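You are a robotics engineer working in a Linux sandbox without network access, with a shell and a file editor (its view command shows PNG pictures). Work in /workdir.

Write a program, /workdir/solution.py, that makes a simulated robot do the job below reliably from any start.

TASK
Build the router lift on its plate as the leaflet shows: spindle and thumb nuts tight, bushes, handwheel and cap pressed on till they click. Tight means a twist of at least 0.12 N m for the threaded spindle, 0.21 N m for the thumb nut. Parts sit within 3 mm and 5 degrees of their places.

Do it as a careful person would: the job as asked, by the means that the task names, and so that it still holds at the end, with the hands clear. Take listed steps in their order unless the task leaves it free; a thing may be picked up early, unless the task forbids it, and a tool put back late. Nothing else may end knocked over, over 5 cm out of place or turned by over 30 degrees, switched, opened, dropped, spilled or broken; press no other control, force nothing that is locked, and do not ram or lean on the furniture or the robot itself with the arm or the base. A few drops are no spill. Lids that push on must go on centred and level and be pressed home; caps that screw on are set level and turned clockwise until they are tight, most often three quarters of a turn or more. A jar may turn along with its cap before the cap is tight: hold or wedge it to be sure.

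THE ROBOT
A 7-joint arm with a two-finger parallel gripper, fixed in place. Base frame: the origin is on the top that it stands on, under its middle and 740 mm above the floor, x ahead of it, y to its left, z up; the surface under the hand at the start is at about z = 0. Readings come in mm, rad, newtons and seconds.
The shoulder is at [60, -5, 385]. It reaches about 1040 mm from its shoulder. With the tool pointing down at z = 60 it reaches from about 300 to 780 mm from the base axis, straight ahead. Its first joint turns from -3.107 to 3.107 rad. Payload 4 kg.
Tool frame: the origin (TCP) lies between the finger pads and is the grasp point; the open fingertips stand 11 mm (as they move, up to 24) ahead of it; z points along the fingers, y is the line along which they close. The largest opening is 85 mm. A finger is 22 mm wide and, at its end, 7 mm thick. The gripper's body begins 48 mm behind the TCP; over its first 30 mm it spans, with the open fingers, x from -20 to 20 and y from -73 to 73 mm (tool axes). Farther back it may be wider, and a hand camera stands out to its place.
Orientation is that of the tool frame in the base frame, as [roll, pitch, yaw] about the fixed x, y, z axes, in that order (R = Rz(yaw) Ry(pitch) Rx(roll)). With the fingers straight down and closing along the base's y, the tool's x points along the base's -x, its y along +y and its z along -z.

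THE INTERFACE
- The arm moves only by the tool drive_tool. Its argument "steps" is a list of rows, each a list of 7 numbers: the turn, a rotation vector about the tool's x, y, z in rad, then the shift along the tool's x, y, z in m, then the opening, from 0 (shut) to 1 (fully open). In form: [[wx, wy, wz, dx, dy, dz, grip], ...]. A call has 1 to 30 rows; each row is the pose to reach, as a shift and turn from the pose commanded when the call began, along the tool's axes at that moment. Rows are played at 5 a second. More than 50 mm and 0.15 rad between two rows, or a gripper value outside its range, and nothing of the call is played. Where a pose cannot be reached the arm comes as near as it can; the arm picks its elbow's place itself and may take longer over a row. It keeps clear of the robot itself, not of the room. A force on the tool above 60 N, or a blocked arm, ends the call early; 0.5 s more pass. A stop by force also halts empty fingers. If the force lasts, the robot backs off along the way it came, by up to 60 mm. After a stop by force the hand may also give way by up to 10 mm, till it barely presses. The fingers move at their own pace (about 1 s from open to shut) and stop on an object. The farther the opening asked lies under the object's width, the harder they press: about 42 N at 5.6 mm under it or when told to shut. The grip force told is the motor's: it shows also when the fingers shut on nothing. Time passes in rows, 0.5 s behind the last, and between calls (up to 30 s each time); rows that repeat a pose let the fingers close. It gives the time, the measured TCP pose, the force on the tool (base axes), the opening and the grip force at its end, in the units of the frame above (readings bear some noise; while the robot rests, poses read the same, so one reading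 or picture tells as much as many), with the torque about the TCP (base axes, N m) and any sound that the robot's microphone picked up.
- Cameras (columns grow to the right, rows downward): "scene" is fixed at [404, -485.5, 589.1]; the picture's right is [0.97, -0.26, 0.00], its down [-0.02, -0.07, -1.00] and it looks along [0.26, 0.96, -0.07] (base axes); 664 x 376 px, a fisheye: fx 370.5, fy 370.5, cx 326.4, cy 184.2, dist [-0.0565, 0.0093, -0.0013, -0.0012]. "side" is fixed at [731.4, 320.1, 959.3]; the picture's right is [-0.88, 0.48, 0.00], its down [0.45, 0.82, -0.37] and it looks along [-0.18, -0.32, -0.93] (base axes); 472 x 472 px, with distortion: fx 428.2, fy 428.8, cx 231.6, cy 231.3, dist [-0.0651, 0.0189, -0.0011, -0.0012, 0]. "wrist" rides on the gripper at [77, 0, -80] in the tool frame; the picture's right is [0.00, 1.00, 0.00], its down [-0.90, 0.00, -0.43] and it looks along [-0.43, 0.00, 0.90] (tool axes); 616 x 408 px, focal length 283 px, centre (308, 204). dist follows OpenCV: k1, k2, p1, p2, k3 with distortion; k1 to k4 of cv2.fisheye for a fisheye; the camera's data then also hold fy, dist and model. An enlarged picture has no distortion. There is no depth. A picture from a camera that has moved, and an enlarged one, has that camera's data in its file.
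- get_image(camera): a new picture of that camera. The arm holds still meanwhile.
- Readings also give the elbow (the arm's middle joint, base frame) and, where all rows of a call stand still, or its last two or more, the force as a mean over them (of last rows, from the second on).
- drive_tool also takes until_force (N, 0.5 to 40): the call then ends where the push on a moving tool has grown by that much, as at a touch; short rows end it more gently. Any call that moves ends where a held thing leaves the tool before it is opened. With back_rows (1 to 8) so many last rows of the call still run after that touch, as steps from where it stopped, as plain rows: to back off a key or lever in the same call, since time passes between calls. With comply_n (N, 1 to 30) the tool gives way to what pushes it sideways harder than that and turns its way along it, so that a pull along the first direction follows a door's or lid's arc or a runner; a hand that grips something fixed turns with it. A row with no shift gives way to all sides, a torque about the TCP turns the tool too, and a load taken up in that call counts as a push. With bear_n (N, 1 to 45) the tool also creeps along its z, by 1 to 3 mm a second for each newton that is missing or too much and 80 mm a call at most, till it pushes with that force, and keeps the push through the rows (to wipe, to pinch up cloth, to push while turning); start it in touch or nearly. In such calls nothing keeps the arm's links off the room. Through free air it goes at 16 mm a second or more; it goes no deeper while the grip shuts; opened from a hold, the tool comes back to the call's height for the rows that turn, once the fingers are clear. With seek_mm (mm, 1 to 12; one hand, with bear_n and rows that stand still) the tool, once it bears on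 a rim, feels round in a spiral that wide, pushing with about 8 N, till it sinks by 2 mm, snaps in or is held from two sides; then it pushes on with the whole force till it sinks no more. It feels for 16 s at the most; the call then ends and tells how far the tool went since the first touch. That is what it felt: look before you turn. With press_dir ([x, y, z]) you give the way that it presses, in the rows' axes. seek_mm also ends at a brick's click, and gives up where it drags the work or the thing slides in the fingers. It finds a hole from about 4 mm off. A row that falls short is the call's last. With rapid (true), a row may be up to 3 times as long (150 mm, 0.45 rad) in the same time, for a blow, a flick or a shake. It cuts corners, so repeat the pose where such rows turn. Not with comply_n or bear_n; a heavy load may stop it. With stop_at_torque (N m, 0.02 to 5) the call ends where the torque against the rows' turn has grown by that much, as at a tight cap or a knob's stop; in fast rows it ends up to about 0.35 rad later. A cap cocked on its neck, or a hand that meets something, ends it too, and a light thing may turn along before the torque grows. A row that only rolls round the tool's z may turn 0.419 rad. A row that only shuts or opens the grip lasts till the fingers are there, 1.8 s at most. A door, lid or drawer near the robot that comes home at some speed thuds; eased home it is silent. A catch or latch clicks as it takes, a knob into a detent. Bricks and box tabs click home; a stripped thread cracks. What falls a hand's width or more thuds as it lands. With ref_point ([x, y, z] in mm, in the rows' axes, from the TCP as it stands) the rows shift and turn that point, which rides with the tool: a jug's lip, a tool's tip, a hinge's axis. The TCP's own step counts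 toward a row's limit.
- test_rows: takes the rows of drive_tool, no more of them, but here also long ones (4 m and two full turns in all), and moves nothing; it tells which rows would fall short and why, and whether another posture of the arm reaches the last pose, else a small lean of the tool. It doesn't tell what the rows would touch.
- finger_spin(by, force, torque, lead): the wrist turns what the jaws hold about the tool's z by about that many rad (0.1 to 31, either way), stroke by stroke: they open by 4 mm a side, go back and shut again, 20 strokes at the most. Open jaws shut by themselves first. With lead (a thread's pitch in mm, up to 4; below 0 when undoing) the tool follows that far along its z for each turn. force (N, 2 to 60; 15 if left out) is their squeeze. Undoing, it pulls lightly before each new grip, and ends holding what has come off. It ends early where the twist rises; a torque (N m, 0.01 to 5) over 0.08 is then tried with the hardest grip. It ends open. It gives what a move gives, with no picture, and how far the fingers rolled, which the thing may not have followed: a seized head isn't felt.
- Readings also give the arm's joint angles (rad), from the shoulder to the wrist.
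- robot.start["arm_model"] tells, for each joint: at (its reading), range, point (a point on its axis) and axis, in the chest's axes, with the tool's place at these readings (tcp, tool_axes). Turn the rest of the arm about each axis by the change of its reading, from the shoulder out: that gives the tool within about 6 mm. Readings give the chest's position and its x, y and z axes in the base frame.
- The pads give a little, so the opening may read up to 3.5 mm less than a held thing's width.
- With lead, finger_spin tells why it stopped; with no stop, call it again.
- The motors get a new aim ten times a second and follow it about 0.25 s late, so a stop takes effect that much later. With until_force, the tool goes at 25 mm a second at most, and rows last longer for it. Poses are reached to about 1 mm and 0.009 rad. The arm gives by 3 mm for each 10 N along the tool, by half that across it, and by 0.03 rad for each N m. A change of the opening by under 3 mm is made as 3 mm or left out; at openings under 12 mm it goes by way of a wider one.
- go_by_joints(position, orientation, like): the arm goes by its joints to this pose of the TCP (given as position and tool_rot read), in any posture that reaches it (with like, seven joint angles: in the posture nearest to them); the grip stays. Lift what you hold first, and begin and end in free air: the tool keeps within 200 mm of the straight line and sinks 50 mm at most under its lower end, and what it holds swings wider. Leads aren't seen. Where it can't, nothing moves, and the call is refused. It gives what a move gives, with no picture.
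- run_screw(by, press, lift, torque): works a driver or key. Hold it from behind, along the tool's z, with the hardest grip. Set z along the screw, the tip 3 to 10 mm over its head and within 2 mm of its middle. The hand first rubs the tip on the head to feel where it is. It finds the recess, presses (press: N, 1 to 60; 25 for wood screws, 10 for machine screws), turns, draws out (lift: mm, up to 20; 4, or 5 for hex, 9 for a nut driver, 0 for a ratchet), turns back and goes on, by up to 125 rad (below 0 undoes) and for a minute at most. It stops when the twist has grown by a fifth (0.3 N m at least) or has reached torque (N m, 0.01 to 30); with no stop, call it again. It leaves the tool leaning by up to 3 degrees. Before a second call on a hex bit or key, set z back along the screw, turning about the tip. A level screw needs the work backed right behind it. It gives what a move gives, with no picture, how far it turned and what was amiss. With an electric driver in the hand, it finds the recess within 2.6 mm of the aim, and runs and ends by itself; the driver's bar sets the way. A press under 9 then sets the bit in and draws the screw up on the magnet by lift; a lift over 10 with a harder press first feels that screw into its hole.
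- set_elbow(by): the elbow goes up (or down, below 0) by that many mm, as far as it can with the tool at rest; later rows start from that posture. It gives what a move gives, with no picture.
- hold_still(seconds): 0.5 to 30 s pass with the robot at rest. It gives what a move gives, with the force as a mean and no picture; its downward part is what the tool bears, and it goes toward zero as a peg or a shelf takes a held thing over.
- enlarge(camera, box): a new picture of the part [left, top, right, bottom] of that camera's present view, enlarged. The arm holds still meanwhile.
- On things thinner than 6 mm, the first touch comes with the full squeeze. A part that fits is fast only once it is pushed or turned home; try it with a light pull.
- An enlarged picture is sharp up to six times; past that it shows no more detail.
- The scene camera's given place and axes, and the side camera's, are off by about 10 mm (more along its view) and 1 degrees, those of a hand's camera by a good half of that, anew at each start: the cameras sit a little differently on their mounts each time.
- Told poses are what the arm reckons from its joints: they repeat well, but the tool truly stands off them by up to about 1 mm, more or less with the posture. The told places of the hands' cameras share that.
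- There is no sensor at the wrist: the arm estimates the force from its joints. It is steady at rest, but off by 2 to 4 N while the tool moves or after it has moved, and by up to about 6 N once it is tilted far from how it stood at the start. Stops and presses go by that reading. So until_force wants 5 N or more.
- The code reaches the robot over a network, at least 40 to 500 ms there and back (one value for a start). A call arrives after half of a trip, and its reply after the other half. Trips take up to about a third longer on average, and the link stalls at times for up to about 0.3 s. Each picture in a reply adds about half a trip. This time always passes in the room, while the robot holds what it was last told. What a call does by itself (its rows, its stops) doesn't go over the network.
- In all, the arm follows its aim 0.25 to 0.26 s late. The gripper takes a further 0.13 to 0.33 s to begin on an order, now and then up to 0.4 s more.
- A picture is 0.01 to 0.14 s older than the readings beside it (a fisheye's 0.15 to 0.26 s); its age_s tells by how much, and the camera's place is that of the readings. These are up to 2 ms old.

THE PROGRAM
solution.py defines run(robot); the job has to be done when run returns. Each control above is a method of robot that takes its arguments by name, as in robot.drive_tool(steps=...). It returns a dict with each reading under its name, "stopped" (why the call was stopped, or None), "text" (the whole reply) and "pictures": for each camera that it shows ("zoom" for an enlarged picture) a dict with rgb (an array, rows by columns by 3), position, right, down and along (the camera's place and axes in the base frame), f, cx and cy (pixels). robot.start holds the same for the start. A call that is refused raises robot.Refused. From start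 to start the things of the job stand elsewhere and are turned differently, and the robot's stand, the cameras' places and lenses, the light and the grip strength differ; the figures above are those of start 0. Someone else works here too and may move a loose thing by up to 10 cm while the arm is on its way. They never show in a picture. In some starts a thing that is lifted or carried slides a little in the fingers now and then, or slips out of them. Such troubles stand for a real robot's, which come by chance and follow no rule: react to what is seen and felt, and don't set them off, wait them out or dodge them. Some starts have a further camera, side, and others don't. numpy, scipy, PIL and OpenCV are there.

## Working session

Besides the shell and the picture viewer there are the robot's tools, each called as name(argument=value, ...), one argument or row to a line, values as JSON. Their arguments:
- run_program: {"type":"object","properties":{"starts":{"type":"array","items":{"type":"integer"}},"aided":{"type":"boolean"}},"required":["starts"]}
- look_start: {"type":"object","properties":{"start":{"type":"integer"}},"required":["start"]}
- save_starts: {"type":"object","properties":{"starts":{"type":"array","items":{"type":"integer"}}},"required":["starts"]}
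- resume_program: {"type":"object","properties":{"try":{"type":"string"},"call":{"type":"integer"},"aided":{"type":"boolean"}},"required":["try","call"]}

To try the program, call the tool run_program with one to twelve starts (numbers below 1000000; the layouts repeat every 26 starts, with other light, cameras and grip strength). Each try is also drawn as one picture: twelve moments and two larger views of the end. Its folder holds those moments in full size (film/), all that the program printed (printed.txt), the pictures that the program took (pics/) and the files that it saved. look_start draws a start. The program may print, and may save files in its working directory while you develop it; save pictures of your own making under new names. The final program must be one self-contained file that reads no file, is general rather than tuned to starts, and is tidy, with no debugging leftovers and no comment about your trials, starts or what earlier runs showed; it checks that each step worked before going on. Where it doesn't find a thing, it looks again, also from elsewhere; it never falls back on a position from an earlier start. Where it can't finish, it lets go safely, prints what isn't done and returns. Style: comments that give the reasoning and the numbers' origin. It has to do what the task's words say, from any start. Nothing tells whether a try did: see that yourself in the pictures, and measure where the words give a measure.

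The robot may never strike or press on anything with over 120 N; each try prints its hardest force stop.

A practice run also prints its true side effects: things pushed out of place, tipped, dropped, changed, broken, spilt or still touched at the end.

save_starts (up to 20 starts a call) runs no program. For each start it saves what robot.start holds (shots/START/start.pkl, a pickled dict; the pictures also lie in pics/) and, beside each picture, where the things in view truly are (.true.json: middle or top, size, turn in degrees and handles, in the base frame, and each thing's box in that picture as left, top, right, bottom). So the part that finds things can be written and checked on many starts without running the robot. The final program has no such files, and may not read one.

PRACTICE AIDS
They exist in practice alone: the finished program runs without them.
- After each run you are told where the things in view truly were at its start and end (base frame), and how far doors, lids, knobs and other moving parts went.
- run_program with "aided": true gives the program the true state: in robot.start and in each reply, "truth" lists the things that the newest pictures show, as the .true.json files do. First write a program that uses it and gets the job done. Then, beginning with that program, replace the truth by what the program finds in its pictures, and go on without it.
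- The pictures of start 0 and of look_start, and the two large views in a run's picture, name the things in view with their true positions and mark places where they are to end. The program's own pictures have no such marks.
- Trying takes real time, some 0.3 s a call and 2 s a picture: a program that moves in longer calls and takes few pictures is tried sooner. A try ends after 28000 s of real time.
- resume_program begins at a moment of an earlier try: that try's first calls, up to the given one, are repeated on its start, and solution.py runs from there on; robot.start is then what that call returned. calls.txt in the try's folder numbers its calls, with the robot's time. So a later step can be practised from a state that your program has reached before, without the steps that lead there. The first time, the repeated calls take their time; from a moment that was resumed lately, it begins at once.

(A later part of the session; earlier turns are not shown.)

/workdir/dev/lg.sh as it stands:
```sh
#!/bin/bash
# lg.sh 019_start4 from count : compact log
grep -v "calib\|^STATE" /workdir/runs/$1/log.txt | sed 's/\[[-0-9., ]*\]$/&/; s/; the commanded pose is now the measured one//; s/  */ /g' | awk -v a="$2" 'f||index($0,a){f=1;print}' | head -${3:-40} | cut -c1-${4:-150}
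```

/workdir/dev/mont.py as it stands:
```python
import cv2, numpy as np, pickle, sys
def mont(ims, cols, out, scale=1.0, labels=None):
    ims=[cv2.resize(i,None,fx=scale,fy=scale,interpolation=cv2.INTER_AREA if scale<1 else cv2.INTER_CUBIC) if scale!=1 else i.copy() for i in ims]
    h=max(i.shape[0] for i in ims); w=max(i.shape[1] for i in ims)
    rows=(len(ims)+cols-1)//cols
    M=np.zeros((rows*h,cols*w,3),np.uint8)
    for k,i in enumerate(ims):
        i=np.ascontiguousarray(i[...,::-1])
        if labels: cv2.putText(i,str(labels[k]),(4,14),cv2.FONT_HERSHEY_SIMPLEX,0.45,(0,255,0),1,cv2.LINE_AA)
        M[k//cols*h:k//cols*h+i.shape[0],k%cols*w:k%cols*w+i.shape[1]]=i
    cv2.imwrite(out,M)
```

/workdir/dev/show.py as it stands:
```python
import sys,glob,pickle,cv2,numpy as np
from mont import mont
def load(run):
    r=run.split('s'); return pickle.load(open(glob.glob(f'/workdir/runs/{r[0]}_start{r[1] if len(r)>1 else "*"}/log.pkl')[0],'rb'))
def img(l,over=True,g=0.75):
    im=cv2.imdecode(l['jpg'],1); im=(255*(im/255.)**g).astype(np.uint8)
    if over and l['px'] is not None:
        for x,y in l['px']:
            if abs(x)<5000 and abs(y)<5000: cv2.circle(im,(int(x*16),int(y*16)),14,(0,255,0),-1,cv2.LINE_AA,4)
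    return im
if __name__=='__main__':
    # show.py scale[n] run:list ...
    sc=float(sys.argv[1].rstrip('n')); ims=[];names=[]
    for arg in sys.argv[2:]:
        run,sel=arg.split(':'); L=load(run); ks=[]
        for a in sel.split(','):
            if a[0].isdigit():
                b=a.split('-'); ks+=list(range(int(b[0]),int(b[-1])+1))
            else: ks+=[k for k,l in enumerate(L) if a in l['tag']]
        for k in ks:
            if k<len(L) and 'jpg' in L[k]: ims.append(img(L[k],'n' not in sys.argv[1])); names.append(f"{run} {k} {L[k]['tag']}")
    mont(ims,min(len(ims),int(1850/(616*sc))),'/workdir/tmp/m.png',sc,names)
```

View /workdir/tmp/m.png

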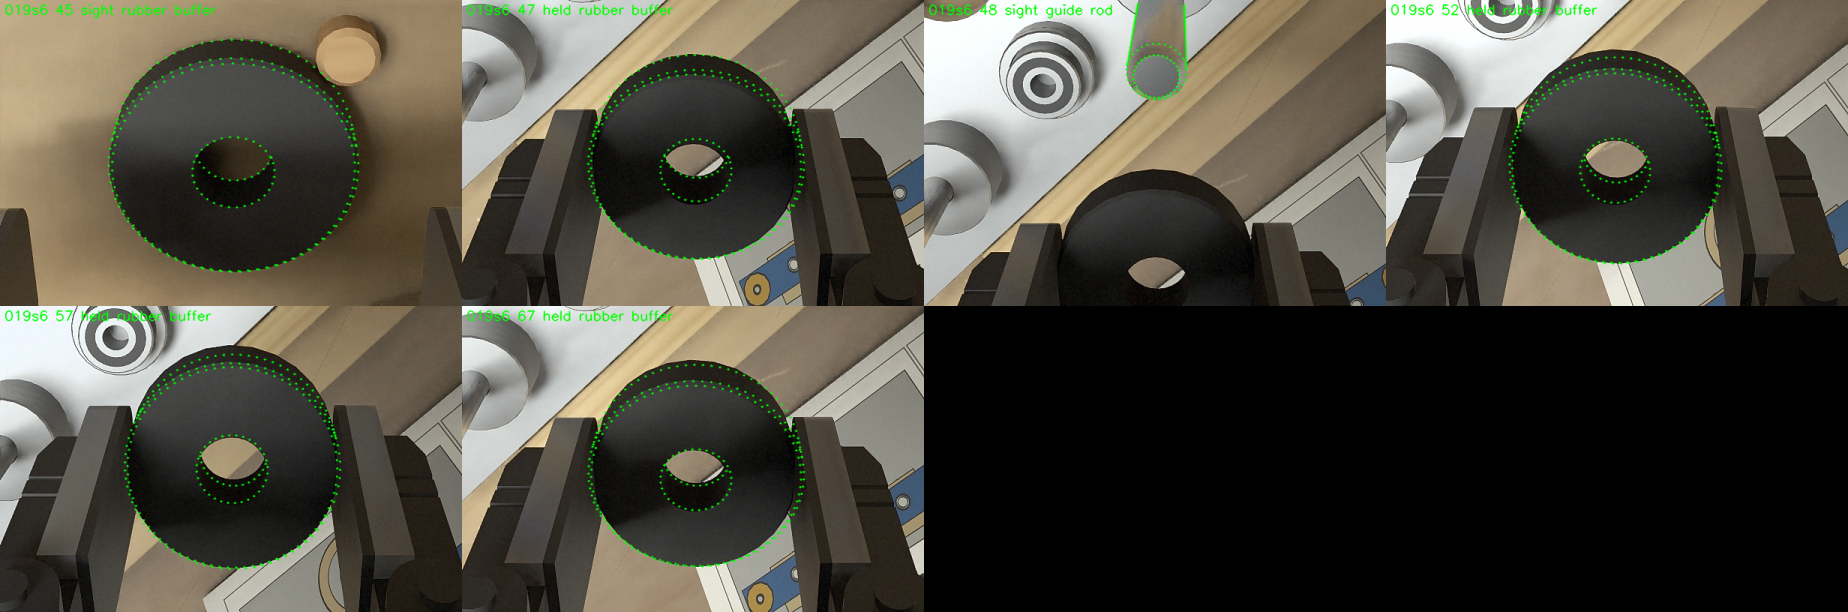

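```bash
cd /workdir/dev; for s in 0 1 2 8 11; do ./lg.sh 019_start$s "STEP 3" 22 190 | grep "gripped\|held rub\|down\|entry\|seek"; done; ./lg.sh 019_start6 "[126]" 32 190
```

```text
[36] c84 gripped 40.0 41.1 0.0 7.0
[37] c87 held rubber buffer [0.922 0.922] [ 0.365 0.046 -1.243] [-0.003 -0.003 0. ] 40.0
[39] c90 entry False 120.821 [-0.366 0.101] [-0.2 -0.4 2.5]
[40] c91 down False 60.721 [0.6 0.1 2.1]
[44] c102 gripped 40.0 40.5 0.1 6.987
[45] c105 held rubber buffer [0.893 0.893] [-0.125 0.033 -0.383] [ 0.003 -0.002 0. ] 40.0
[47] c108 entry False 121.209 [-0.375 -0.593] [ 1.4 -0.1 1.7]
[48] c109 down False 60.209 [-1.4 -0.2 1.3]
[52] c120 gripped 47.2 40.7 0.15 10.987
[36] c84 gripped 39.6 50.9 0.1 6.987
[37] c87 held rubber buffer [0.844 0.844] [ 0.357 -0.245 0.07 ] [-0.003 -0.004 0. ] 39.6
[39] c90 entry False 120.722 [ 0.318 -0.479] [-0.2 -1. 0.8]
[40] c91 down False 60.822 [ 1.3 -0.9 1.2]
[44] c102 gripped 39.6 50.7 0.3 6.997
[45] c105 held rubber buffer [0.79 0.536] [ 0.281 -0.214 -0.114] [-0.003 -0.008 0. ] 39.6
[47] c108 entry False 120.504 [ 0.673 -0.413] [ 0.6 -1. 0.5]
[48] c109 down False 60.904 [1.1 0. 0.5]
[52] c120 gripped 47.6 49.1 0.15 10.987
[44] c94 gripped 39.0 39.5 0.0 7.0
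[45] c97 held rubber buffer [0.887 0.883] [ 0.393 0.074 -0.416] [-0.001 -0.004 -0. ] 39.0
[47] c100 entry False 120.837 [0.3 0.16] [ 1.3 0.2 -1.1]
[48] c101 down False 61.037 [ 0.8 0.9 -1.5]
[52] c112 gripped 39.7 39.7 0.15 6.997
[53] c115 held rubber buffer [0.835 0.835] [ 0.661 0.036 -0.822] [ 0.005 -0.002 -0. ] 39.7
[55] c118 entry False 120.732 [0.151 0.025] [ 1.2 1.5 -0.5]
[56] c119 down False 60.332 [ 1.3 1.2 -1.6]
[60] c130 gripped 47.4 40.2 0.15 10.987
[36] c84 gripped 40.0 44.8 0.15 6.997
[37] c87 held rubber buffer [0.897 0.897] [-0.291 -0.082 0.215] [-0.001 -0.009 -0. ] 40.0
[39] c90 entry False 121.585 [0.116 0.466] [0.9 0.5 1.3]
[40] c91 down False 59.785 [1.4 0.2 0.9]
[44] c102 gripped 40.0 45.7 0.35 6.94
[45] c105 held rubber buffer [0.835 0.831] [ 0.246 -0.067 0.155] [-0. -0.009 0. ] 40.0
[47] c108 entry False 121.202 [0.502 0.593] [ 0.9 -0.2 1.4]
[48] c109 down False 60.102 [1.6 1.2 1.6]
[52] c120 gripped 47.6 45.2 0.15 10.987
[36] c84 gripped 39.2 41.4 0.1 6.987
[37] c87 held rubber buffer [0.893 0.893] [-0.218 -0.34 -0.102] [-0.002 -0.007 0. ] 39.2
[39] c90 entry False 121.264 [ 0.57 -0.721] [ 0. -1. 1.7]
[40] c91 down False 60.865 [-1.1 0.2 0.9]
[44] c102 gripped 39.6 41.8 0.3 6.997
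[45] c105 held rubber buffer [0.857 0.852] [-0.338 -0.246 0.126] [ 0.002 -0.01 0. ] 39.6
[47] c108 entry False 120.757 [-0.071 -0.282] [1.2 0.7 1.4]
[48] c109 down False 60.657 [0.7 0.7 1.4]
[52] c120 gripped 47.2 41.6 0.15 10.987
[126] c280 beside [1.927] [-224.348 -88.919 4.452] 0.011
[127] c283 sight rubber buffer 0.906 [0.052 0.187 0.177]
[128] c286 gripped 35.7 36.5 0.0 7.0
[129] c289 held rubber buffer [0.473 0.504] [-4.348 0.031 6.552] [-0.002 -0.122 0. ] 35.7
[130] c290 sight guide rod 0.879 [-0.031 0.204 0.027]
[131] c292 entry False 122.226 [ 1.021 -0.387] [-1.2 0.3 1.9]
[132] c293 down True 122.026 [-0.6 0.5 0.3]
 <294 drive_tool> the tool went since the first touch: [-0.1, -1.2, -0.2] [0.082, 0.703, 0.22, 1.691, -0.257, 0.644, 0.267]
[133] c294 seek 122.026 121.426 [ 2.622 -1.415] [0.4 0.5 6.8]
[134] c296 held rubber buffer [0.584 0.401] [-3.842 -0.558 3.939] [-0.003 -0.1 0. ] 35.7
[135] c297 sight guide rod 0.828 [-0.389 -0.391 0.028]
[136] c299 entry False 121.345 [0.503 0.502] [-0.1 0.8 0.1]
[137] c300 down True 117.643 [0.6 0.7 0.5]
 <301 drive_tool> the tool went since the first touch: [-1.0, -0.1, -0.4] [0.047, 0.656, 0.159, 1.817, -0.264, 0.45, 0.297]
[138] c301 seek 117.643 117.241 [0.338 0.018] [-0.7 2.3 7.7]
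[139] c303 held rubber buffer [0.597 0.392] [-0.422 -0.003 0.513] [-0.003 -0.049 -0. ] 35.7
[140] c304 sight guide rod 0.855 [0.162 0.238 0.024]
[141] c306 entry False 121.295 [ 0.203 -0.075] [-0.2 -0.1 -0.1]
[142] c307 down True 116.499 [-0.6 0.3 -0.1]
 <308 drive_tool> the tool went since the first touch: [0.1, -1.1, -0.5] [0.017, 0.635, 0.115, 1.892, -0.265, 0.323, 0.298]
[143] c308 seek 116.499 115.799 [ 1.606 -0.98 ] [-1.3 0.6 8.2]
[144] c309 down True 113.304 [-0.4 0. 0.4]
 <310 drive_tool> the tool went since the first touch: [-0.3, -1.0, -0.1] [0.016, 0.644, 0.108, 1.892, -0.258, 0.297, 0.288]
[145] c310 seek 113.304 112.609 [ 6.527 -1.396] [1.1 0.7 7.2]
TROUBLE it finds no way in
[146] c318 patch [1.52 0.95 0.92]
[147] c320 above 1.0
[148] c322 beside [1.754] [-222.813 -85.46 5.188] 0.01
[149] c325 sight rubber buffer 0.914 [-0.016 0.252 0.209]
[150] c328 gripped 35.3 36.8 0.0 7.0
[151] c331 held rubber buffer [0.477 0.467] [-4.317 -0.105 6.25 ] [ 0. -0.073 0. ] 35.3
[152] c332 sight guide rod 0.871 [-0.348 -0.026 0.064]
```

```bash
cd /workdir/runs/019_start6; ls; head -5 calls.txt; sed -n 480,615p calls.txt | cut -c1-170 | awk 'NR%4==0'
```

```text
calls.txt
film
film.png
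log.pkl
log.txt
pics
printed.txt
solution.py
1 0.1 s get_image
2 1.9 s drive_tool
3 9.3 s go_by_joints
4 9.4 s get_image
5 12.8 s drive_tool
483 1302.4 s drive_tool
487 1427.0 s finger_spin
491 1438.4 s drive_tool
495 1443.3 s drive_tool
499 1454.1 s drive_tool
503 1459.0 s drive_tool
507 1471.7 s drive_tool
511 1480.2 s enlarge
515 1487.7 s drive_tool
519 1495.6 s enlarge
523 1506.8 s drive_tool
527 1517.0 s drive_tool
531 1523.8 s drive_tool
535 1529.0 s drive_tool
539 1537.9 s drive_tool
543 1542.4 s drive_tool
547 1550.0 s drive_tool
551 1557.7 s drive_tool
555 1566.9 s enlarge
559 1573.5 s drive_tool
563 1578.9 s drive_tool
567 1585.4 s drive_tool
571 1595.0 s drive_tool
575 1604.8 s drive_tool
579 1614.5 s drive_tool
583 1623.0 s enlarge
587 1631.2 s drive_tool
591 1637.5 s enlarge
595 1644.9 s enlarge
599 1650.8 s drive_tool
603 1657.4 s drive_tool
607 1667.2 s drive_tool
611 1674.2 s drive_tool
615 1681.5 s drive_tool
```

```bash
cd /workdir/runs; ls; for d in */; do if [ -f $d/log.txt ]; then n=$(grep -c "left the tool" $d/log.txt); m=$(grep -c "^STEP" $d/log.txt); echo "$d steps $m drops $n"; else n=$(grep -c "left the tool" $d/printed.txt); m=$(grep -c "^STEP" $d/printed.txt); echo "$d (printed) steps $m drops $n"; fi; done | awk '$(NF-2)>3 || $NF>0'; grep -B3 -A1 "left the tool" 019_start4/log.txt 019_start11/log.txt | cut -c1-220
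```

```text
002_start2
003_start0
004_start0
005_start0
006_start1
007_start1
008_start1
009_start1
010_start1
011_start1
012_start1
013_start1
014_start1
015_start1
016_start0
016_start2
016_start3
016_start4
016_start5
016_start6
017_start1
017_start10
017_start11
017_start4
017_start5
017_start6
017_start8
017_start9
018_start4
019_start0
019_start1
019_start11
019_start2
019_start30
019_start4
019_start5
019_start6
019_start8
019_start9
016_start0/ (printed) steps 13 drops 0
016_start2/ (printed) steps 13 drops 2
016_start3/ (printed) steps 2 drops 2
016_start4/ (printed) steps 7 drops 0
016_start5/ (printed) steps 7 drops 0
016_start6/ (printed) steps 10 drops 0
017_start1/ steps 6 drops 0
017_start11/ steps 1 drops 2
017_start4/ steps 20 drops 0
017_start5/ steps 20 drops 0
017_start6/ steps 20 drops 0
017_start8/ steps 6 drops 0
017_start9/ steps 20 drops 0
018_start4/ steps 4 drops 0
019_start0/ steps 20 drops 0
019_start1/ steps 20 drops 0
019_start11/ steps 20 drops 2
019_start2/ steps 20 drops 0
019_start30/ steps 13 drops 0
019_start4/ steps 1 drops 4
019_start6/ steps 14 drops 0
019_start8/ steps 20 drops 0
019_start4/log.txt-[10] c24 sight thrust bearing 0.852 [-0.31   0.864  0.169]
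019_start4/log.txt-[11] c26 sight thrust bearing 0.94 [ 0.012 -0.035  0.095]
019_start4/log.txt-[12] c29 gripped 25.1 37.0 0.0 6.45
019_start4/log.txt:   <30 drive_tool> stopped in row 5: the held thing left the tool; the commanded pose is now the measured one [-0.03, 1.251, 0.054, 0.737, -0.051, 1.154, 0.028]
019_start4/log.txt:TROUBLE the arm stopped: stopped in row 5: the held thing left the tool; the commanded pose is now the measured one
019_start4/log.txt-[13] c35 patch [1.19 1.14 1.06]
--
019_start4/log.txt-[16] c41 sight thrust bearing 0.937 [-0.399  0.127  0.898]
019_start4/log.txt-[17] c44 gripped 25.1 36.4 0.0 6.45
019_start4/log.txt-   <46 drive_tool> heard: thud [-0.159, 0.703, -0.23, 1.78, 0.244, 0.688, 0.581]
019_start4/log.txt:   <46 drive_tool> stopped in row 15: the held thing left the tool; the commanded pose is now the measured one [-0.159, 0.703, -0.23, 1.78, 0.244, 0.688, 0.581]
019_start4/log.txt:TROUBLE the arm stopped: stopped in row 15: the held thing left the tool; the commanded pose is now the measured one
019_start4/log.txt-[18] c51 patch [1.08 1.07 1.06]
--
019_start11/log.txt-[173] c394 down False 147.949 [1.3 0.3 3.2]
019_start11/log.txt-   <398 drive_tool> heard: snap [-0.019, 0.606, -0.094, 1.648, 0.07, 0.892, 0.691]
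019_start11/log.txt-[174] c398 press 1.017 [-6.1  0.3 30.3] True
019_start11/log.txt:   <399 drive_tool> stopped in row 5: the held thing left the tool; the commanded pose is now the measured one [-0.024, 0.592, -0.096, 1.639, 0.068, 0.916, 0.695]
019_start11/log.txt:TROUBLE the arm stopped: stopped in row 5: the held thing left the tool; the commanded pose is now the measured one
019_start11/log.txt-[175] c402 patch [0.9  0.9  0.89]
```

View /workdir/runs/019_start6/film.png

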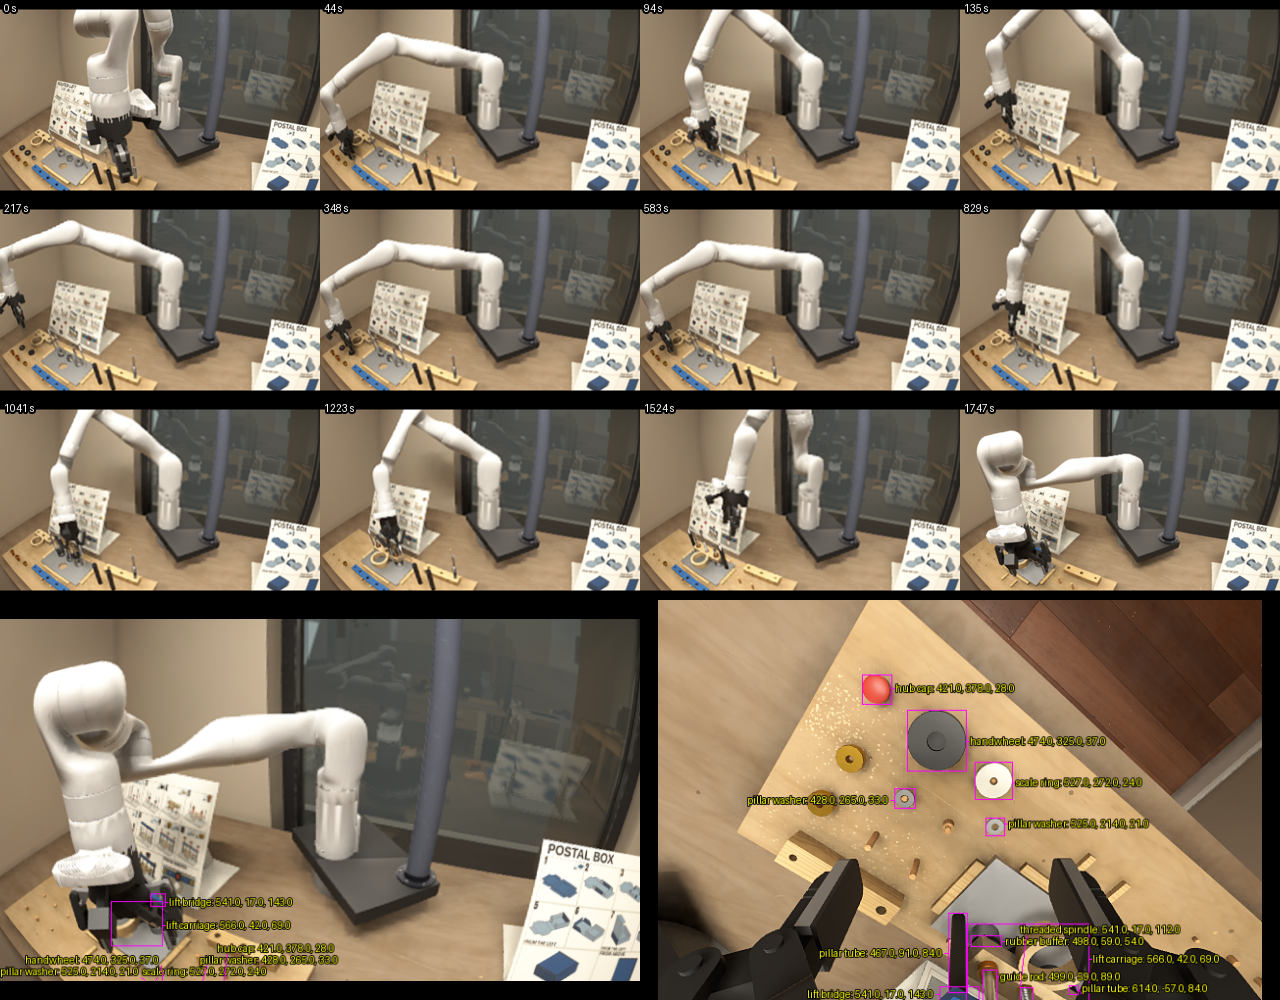

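```bash
cd /workdir/runs; grep -B6 -A2 "left the tool" 016_start2/printed.txt 016_start3/printed.txt 017_start11/log.txt | cut -c1-230; grep -h "held " 019_start*/log.txt | awk '{print}' | sed 's/  */ /g' | python3 -c "
import sys,re,numpy as np
for l in sys.stdin:
    m=re.findall(r'\[([^\]]*)\]',l)
    if len(m)<4: continue
    d=np.array(m[2].split(),float); r=np.array(m[3].split(),float)
    if np.linalg.norm(d)>2 and 'rubber' not in l: print(l.strip())
"
```

```text
016_start2/printed.txt-[113] seated bridge 0.678 [-0.546 -0.106 -0.006]
016_start2/printed.txt-STEP 12 brass collar call 262 t 743.9 real 1030
016_start2/printed.txt-[114] sight threaded spindle 1.0 [-0.732 -0.021  0.005] 0.0
016_start2/printed.txt-[115] sight brass collar 1.0 [ 0.642 -1.228  0.11 ] 0.0
016_start2/printed.txt-[116] sight brass collar 0.781 [ 0.027 -0.032 -0.207] 0.0
016_start2/printed.txt-[117] gripped 24.0 [-0.092 -0.315 36.376] [-0.4  1.8  0. ] 40.7 -0.0
016_start2/printed.txt:   <272 drive_tool> stopped in row 5: the held thing left the tool; the commanded pose is now the measured one
016_start2/printed.txt-Traceback (most recent call last):
016_start2/printed.txt-  File "<frozen runpy>", line 203, in _run_module_as_main
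--
016_start2/printed.txt-    ~~~~~~~~~^^^^^^^^^^^^^^^^^^^^^^^^^^^^^^^^^^^^^^^^^^^^^^^^^^^^^^^^^^^^^^^^^^^^^^^^^^^^^^^^^^^^^^^^^^^^^^^^^^^^^^^^^^^^^^^^^^^^^^^^^^^^^^^^^^^^
016_start2/printed.txt-  File "solution.py", line 686, in pick
016_start2/printed.txt-    arm.move(shift(z=32) @ arm.aim, step=8)
016_start2/printed.txt-    ~~~~~~~~^^^^^^^^^^^^^^^^^^^^^^^^^^^^^^^
016_start2/printed.txt-  File "solution.py", line 149, in move
016_start2/printed.txt-    raise Trouble(f"the arm stopped on its way: {stopped}")
016_start2/printed.txt:<run_path>.Trouble: the arm stopped on its way: stopped in row 5: the held thing left the tool; the commanded pose is now the measured one
--
016_start3/printed.txt-[17] seated thrust bearing 1.0 [-0.172 -0.222  0.755]
016_start3/printed.txt-STEP 1 guide rod call 39 t 65.8 real 58
016_start3/printed.txt-[18] sight boss 1.0 [-0.085  0.214  0.084] 0.0
016_start3/printed.txt-[19] sight guide rod 1.0 [-0.272 -0.12   0.041] 0.0
016_start3/printed.txt-[20] sight guide rod 1.0 [ 0.044 -0.021  0.731] 0.0
016_start3/printed.txt-[21] gripped 12.0 [ -0.498   0.436 120.3  ] [1.1 1.3 0.4] 44.5 -0.0
016_start3/printed.txt:   <49 drive_tool> stopped in row 5: the held thing left the tool; the commanded pose is now the measured one
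016_start3/printed.txt-Traceback (most recent call last):
016_start3/printed.txt-  File "<frozen runpy>", line 203, in _run_module_as_main
--
016_start3/printed.txt-    ~~~~~~~~~^^^^^^^^^^^^^^^^^^^^^^^^^^^^^^^^^^^^^^^^^^^^^^^^^^^^^^^^^^^^^^^^^^^^^^^^^^^^^^^^^^^^^^^^^^^^^^^^^^^^^^^^^^^^^^^^^^^^^^^^^^^^^^^^^^^^
016_start3/printed.txt-  File "solution.py", line 686, in pick
016_start3/printed.txt-    arm.move(shift(z=32) @ arm.aim, step=8)
016_start3/printed.txt-    ~~~~~~~~^^^^^^^^^^^^^^^^^^^^^^^^^^^^^^^
016_start3/printed.txt-  File "solution.py", line 149, in move
016_start3/printed.txt-    raise Trouble(f"the arm stopped on its way: {stopped}")
016_start3/printed.txt:<run_path>.Trouble: the arm stopped on its way: stopped in row 5: the held thing left the tool; the commanded pose is now the measured one
--
017_start11/log.txt-[12] c26 sight thrust bearing 1.0 [-0.071 -0.093 -0.215] 0.0
017_start11/log.txt-[13] c28 sight thrust bearing 0.995 [-0.054  0.072  0.477] 0.0
017_start11/log.txt-[14] c31 gripped 25.2 [-0.711  0.088 29.958] [0.4 0.2 1.5] 43.2 -0.0
017_start11/log.txt-[15] c34 held thrust bearing 0.803 [ 1.458 -0.047  1.533] [-0.004  0.008 -0.   ] 25.2
017_start11/log.txt-[16] c36 entry True 20.522 [0.644 0.601] [0.8 0.1 2.2]
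017_start11/log.txt-[17] c38 entry True 20.622 [1.344 0.101] [-0.7  0.9  1.9]
017_start11/log.txt:   <40 drive_tool> stopped in row 2: the held thing left the tool; the commanded pose is now the measured one [-0.03, 0.885, -0.113, 1.724, 0.171, 0.552, 0.604]
017_start11/log.txt:TROUBLE stopped in row 2: the held thing left the tool; the commanded pose is now the measured one
017_start11/log.txt-[18] c41 trouble
017_start11/log.txt-[19] c43 after drop
[96] c223 held pillar tube [0.723 0.719] [-3.257 -0.095 3.136] [-0. 0.028 0. ] 17.6
[78] c185 held threaded spindle [0.632 0.468] [-2.191 -0.323 3.481] [-0. 0.018 0. ] 11.6
[29] c68 held guide rod [0.655 0.656] [-4.117 -0.511 3.927] [-0.007 -0.021 -0. ] 12.2
[37] c78 held guide rod [0.695 0.682] [ 1.289 0.028 -1.707] [0.002 0.065 0. ] 11.5
[219] c481 held threaded spindle [0.498 0.491] [-0.704 -0.053 2.211] [0.003 0.001 0. ] 11.5
[80] c187 held threaded spindle [0.512 0.321] [-4.663 0.564 -0.904] [-0.002 -0.055 -0. ] 11.2
[88] c197 held threaded spindle [0.529 0.339] [ 2.77 -0.465 0.469] [ 0. 0.032 -0. ] 11.2
```

```bash
cd /workdir/runs; for s in 0 1 2 4 6 8 11 30; do echo "== $s"; grep -A4 "held \(guide\|pillar tube\|threaded\)" 019_start$s/log.txt | grep "held\|entry\|down\|seek" | sed 's/  */ /g' | cut -c1-120; done | head -150
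```

```text
== 0
[21] c50 held guide rod [0.743 0.748] [ 0.153 0.026 -0.359] [-0.003 0.001 0. ] 11.6
[23] c53 entry False 23.323 [0.085 0.003] [0.3 0.5 1.3]
[24] c54 down False 10.225 [-0.5 -1.5 6.4]
[29] c68 held guide rod [0.726 0.726] [-0.131 0.023 -0.434] [ 0.006 0.004 -0. ] 12.0
[31] c71 entry False 23.023 [-0.468 -0.467] [ 0.3 -0.5 0.3]
[32] c72 down False 10.424 [-1.3 -0.8 7.4]
[81] c189 held threaded spindle [0.69 0.686] [0.083 0.063 0.876] [-0.004 -0. 0. ] 11.6
[83] c192 entry False 53.233 [0.485 0.04 ] [ 0.1 -1.1 2.8]
[84] c193 down False 30.938 [ 1.7 -0.6 0.3]
[91] c212 held pillar tube [0.759 0.763] [ 0.268 0.064 -0.039] [ 0.004 0. -0. ] 16.8
[93] c215 entry False 132.567 [-0.087 0.07 ] [-0.1 -0.2 3.3]
[94] c217 down False 10.566 [-0.5 -0.5 6.6]
[99] c231 held pillar tube [0.813 0.813] [ 0.091 0.059 -0.099] [0.003 0.004 0. ] 17.2
[101] c234 entry False 133.219 [0.481 0.663] [-0.7 0.4 2.2]
[102] c236 down False 10.319 [ 0.2 -0.3 8.6]
== 1
[21] c50 held guide rod [0.743 0.739] [ 0.402 -0.224 -0.327] [-0.001 0.003 -0. ] 12.0
[23] c53 entry False 23.074 [0.052 0.241] [ 0.8 -1.4 -0.5]
[24] c54 down False 10.374 [ 0.2 -0.9 4. ]
[29] c68 held guide rod [0.757 0.752] [ 0.348 -0.246 -0.226] [-0.001 0.002 -0. ] 11.6
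[31] c71 entry False 23.339 [-0.192 -0.614] [ 1. -1. 0.4]
[32] c72 down False 10.44 [-0.1 -1. 5.1]
[78] c185 held threaded spindle [0.598 0.594] [-0.006 -0.204 1.098] [-0.001 0.005 -0. ] 11.6
[80] c188 entry False 52.707 [ 0.093 -0.18 ] [ 0.4 -0.4 -1.2]
[81] c189 down False 30.907 [-1.2 -0.5 0.7]
[88] c204 held pillar tube [0.807 0.807] [-0.283 -0.203 0.052] [0.002 0.001 0. ] 16.8
[90] c207 entry False 132.726 [ 0.135 -0.147] [ 0.4 -1.5 0.9]
[91] c209 down False 10.426 [0.7 0.6 4.7]
[96] c223 held pillar tube [0.723 0.719] [-3.257 -0.095 3.136] [-0. 0.028 0. ] 17.6
[98] c226 entry False 133.03 [-0.706 0.212] [ 0.3 -0.7 0.6]
[99] c228 down False 8.132 [-0.8 -4.3 1.5]
== 2
[21] c50 held guide rod [0.756 0.756] [ 0.597 0.131 -0.716] [0.007 0.002 0. ] 12.2
[23] c53 entry False 22.549 [0.232 0.336] [ 1.1 1.7 -2.2]
[24] c54 down False 10.149 [0.8 0.9 1.4]
[29] c68 held guide rod [0.655 0.656] [-4.117 -0.511 3.927] [-0.007 -0.021 -0. ] 12.2
[31] c71 entry True 25.932 [0.137 0.443] [-0.2 0.6 -0.4]
[32] c72 seek 25.932 25.147 [1.02 0.128] [1.9 1.9 6. ]
[37] c78 held guide rod [0.695 0.682] [ 1.289 0.028 -1.707] [0.002 0.065 0. ] 11.5
[39] c81 entry False 23.335 [ 0.51 -0.618] [-2.3 2.1 -1.8]
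[40] c82 down False 8.636 [ 1.7 1.8 -1.7]
[86] c195 held threaded spindle [0.593 0.597] [0.353 0.039 0.952] [0.008 0.003 0. ] 11.5
[88] c198 entry False 52.983 [0.046 0.157] [ 1.5 0.8 -3.4]
[89] c199 down False 31.081 [-0.9 3.3 0.6]
[96] c214 held pillar tube [0.82 0.827] [ 0.241 0.127 -0.495] [0.009 0.002 0. ] 17.6
[98] c217 entry False 132.615 [ 0.455 -0.278] [-0.1 2.1 -0.6]
[99] c219 down False 10.315 [-0.2 2. 3.4]
[104] c233 held pillar tube [0.89 0.886] [ 0.371 0.063 -0.443] [ 0.003 0.002 -0. ] 17.9
[106] c236 entry False 132.292 [-0.115 0.25 ] [ 0.5 -0.5 -1. ]
[107] c238 down False 10.192 [0.4 0.2 3. ]
== 4
== 6
[26] c70 held guide rod [0.698 0.698] [ 0.292 0.002 -0.245] [-0.003 0.001 0. ] 12.0
[28] c73 entry False 23.446 [0.263 0.213] [-0.4 -0.3 -1.6]
[29] c74 down False 10.244 [-1.4 -0.5 2. ]
[34] c88 held guide rod [0.685 0.603] [ 0.363 -0.078 -0.421] [-0.005 -0. -0. ] 11.5
[36] c91 entry False 23.141 [ 0.037 -0.018] [ 0. 1.8 -0.5]
[37] c92 down False 10.441 [-0.9 1.2 3.9]
[219] c481 held threaded spindle [0.498 0.491] [-0.704 -0.053 2.211] [0.003 0.001 0. ] 11.5
[221] c484 entry False 53.631 [ 0.136 -0.228] [ 0.1 0.7 -1.1]
[222] c485 down False 30.13 [-1.6 2.3 -0.4]
[229] c500 held pillar tube [0.753 0.749] [-0.042 -0.011 0.079] [-0.001 -0.001 -0. ] 16.8
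[231] c503 entry False 132.756 [-0.499 0.294] [0.6 1.2 0.1]
[232] c505 down False 10.256 [-1.3 0.8 3.3]
[237] c519 held pillar tube [0.892 0.888] [-0.092 -0.034 0.045] [0.004 0.002 0. ] 17.6
[239] c522 entry False 132.42 [0.553 1.141] [-0.6 2.4 0.2]
[240] c524 down False 10.22 [ 0.1 -0.1 1.1]
== 8
[21] c50 held guide rod [0.721 0.716] [-0.113 -0.036 0.275] [ 0.002 0.003 -0. ] 11.6
[23] c53 entry False 23.272 [0.256 0.402] [2.1 0.7 0.1]
[24] c54 down False 10.074 [0.2 0.5 5.1]
[29] c68 held guide rod [0.631 0.64 ] [ 0.001 -0.074 -0.239] [-0. 0.002 0. ] 12.1
[31] c71 entry False 23.371 [ 0.118 -0.211] [0.6 0.8 0.7]
[32] c72 down False 10.271 [-0.1 -0.1 4.4]
[80] c187 held threaded spindle [0.512 0.321] [-4.663 0.564 -0.904] [-0.002 -0.055 -0. ] 11.2
[82] c190 entry True 61.161 [0.268 0.058] [0.8 1.4 2.2]
[83] c191 seek 61.161 59.44 [ 1.356 -0.368] [0.9 1.7 7.4]
[88] c197 held threaded spindle [0.529 0.339] [ 2.77 -0.465 0.469] [ 0. 0.032 -0. ] 11.2
[90] c200 entry False 52.999 [ 0.461 -0.278] [0.9 0.7 1.7]
[91] c201 down False 31.199 [0.5 0.4 1.2]
[98] c220 held pillar tube [0.764 0.761] [-0.42 -0.087 0.338] [-0.003 0.009 0. ] 17.2
[100] c223 entry False 132.895 [ 0.468 -0.054] [0.8 1. 1. ]
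[101] c225 down False 10.195 [0.5 1.1 5.2]
[106] c239 held pillar tube [0.761 0.761] [-0.279 0.005 0.182] [0.006 0.003 0. ] 16.8
[108] c242 entry False 133.133 [0.475 0.117] [ 1.2 0.2 -0.1]
[109] c244 down False 10.033 [-1.4 -0.3 7. ]
== 11
[21] c50 held guide rod [0.792 0.796] [ 0.99 -0.324 -1.157] [-0.006 -0.003 -0. ] 12.0
[23] c53 entry False 23.28 [-0.446 -0.617] [1. 0.8 0.8]
[24] c54 down False 10.78 [ 0.2 -0.1 4. ]
[29] c68 held guide rod [0.701 0.575] [ 1.092 -0.218 -1.224] [-0.001 -0. -0. ] 11.6
[31] c71 entry False 23.21 [0.194 0.569] [0.2 0.1 0.1]
[32] c72 down False 11.31 [-0.9 0.1 6.5]
[78] c185 held threaded spindle [0.632 0.468] [-2.191 -0.323 3.481] [-0. 0.018 0. ] 11.6
[80] c188 entry False 53.076 [ 0.443 -0.45 ] [ 2.1 -0.4 0.7]
[81] c189 down False 30.476 [ 1.5 -1.1 0.2]
[88] c208 held pillar tube [0.765 0.769] [-0.328 -0.36 -0.038] [-0.001 0.004 -0. ] 16.8
[90] c211 entry False 132.986 [ 0.38 -0.066] [ 1.4 -0.7 0.5]
[91] c213 down False 10.086 [0.4 0.7 5.1]
[96] c227 held pillar tube [0.757 0.753] [-0.177 -0.293 0.07 ] [-0.005 0.003 0. ] 17.6
[98] c230 entry False 133.173 [0.472 0.39 ] [0.8 0.1 0.7]
[99] c232 down False 9.973 [-0.4 -1. 5.1]
== 30
[21] c50 held guide rod [0.775 0.775] [-0.23 0.101 0.194] [ 0.005 0.004 -0. ] 11.9
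[23] c53 entry False 23.005 [-0.037 -0.126] [-1.1 0.5 0.3]
[24] c54 down False 10.205 [-1.5 1. 3.5]
[29] c68 held guide rod [0.761 0.739] [ 0.434 0.018 -0.618] [0.003 0.001 0. ] 11.6
[31] c71 entry False 23.356 [0.35 0.584] [-0.7 0.4 -0.8]
[32] c72 down False 10.955 [-1.9 0.6 5.6]
[99] c259 held threaded spindle [0.596 0.431] [-0.228 -0.072 1.922] [ 0.001 0.005 -0. ] 11.6
[101] c262 entry False 53.158 [0.282 0.2 ] [0. 0.5 0.5]
[102] c263 down False 30.256 [-0.2 0.2 -1.2]
[109] c278 held pillar tube [0.772 0.768] [ 0.122 -0.04 -0.601] [ 0.001 0.002 -0. ] 16.8
[111] c281 entry False 132.105 [-0.283 0.562] [-0.2 0.5 0.7]
[112] c283 down False 10.505 [-0.4 0.7 2.7]
[117] c297 held pillar tube [0.749 0.749] [-0.343 -0.07 0.741] [ 0. 0.003 -0. ] 17.5
[119] c300 entry False 133.581 [ 0.203 -0.386] [-1.4 0.3 0.9]
[120] c302 down False 10.081 [-1.2 -0.1 5.4]
```

```bash
cd /workdir/dev; python3 show.py 0.75 019s2:29,30,37,38 019s8:80,81,88,89 019s1:96,97 019s11:78,79
```

```text
(no output)
```

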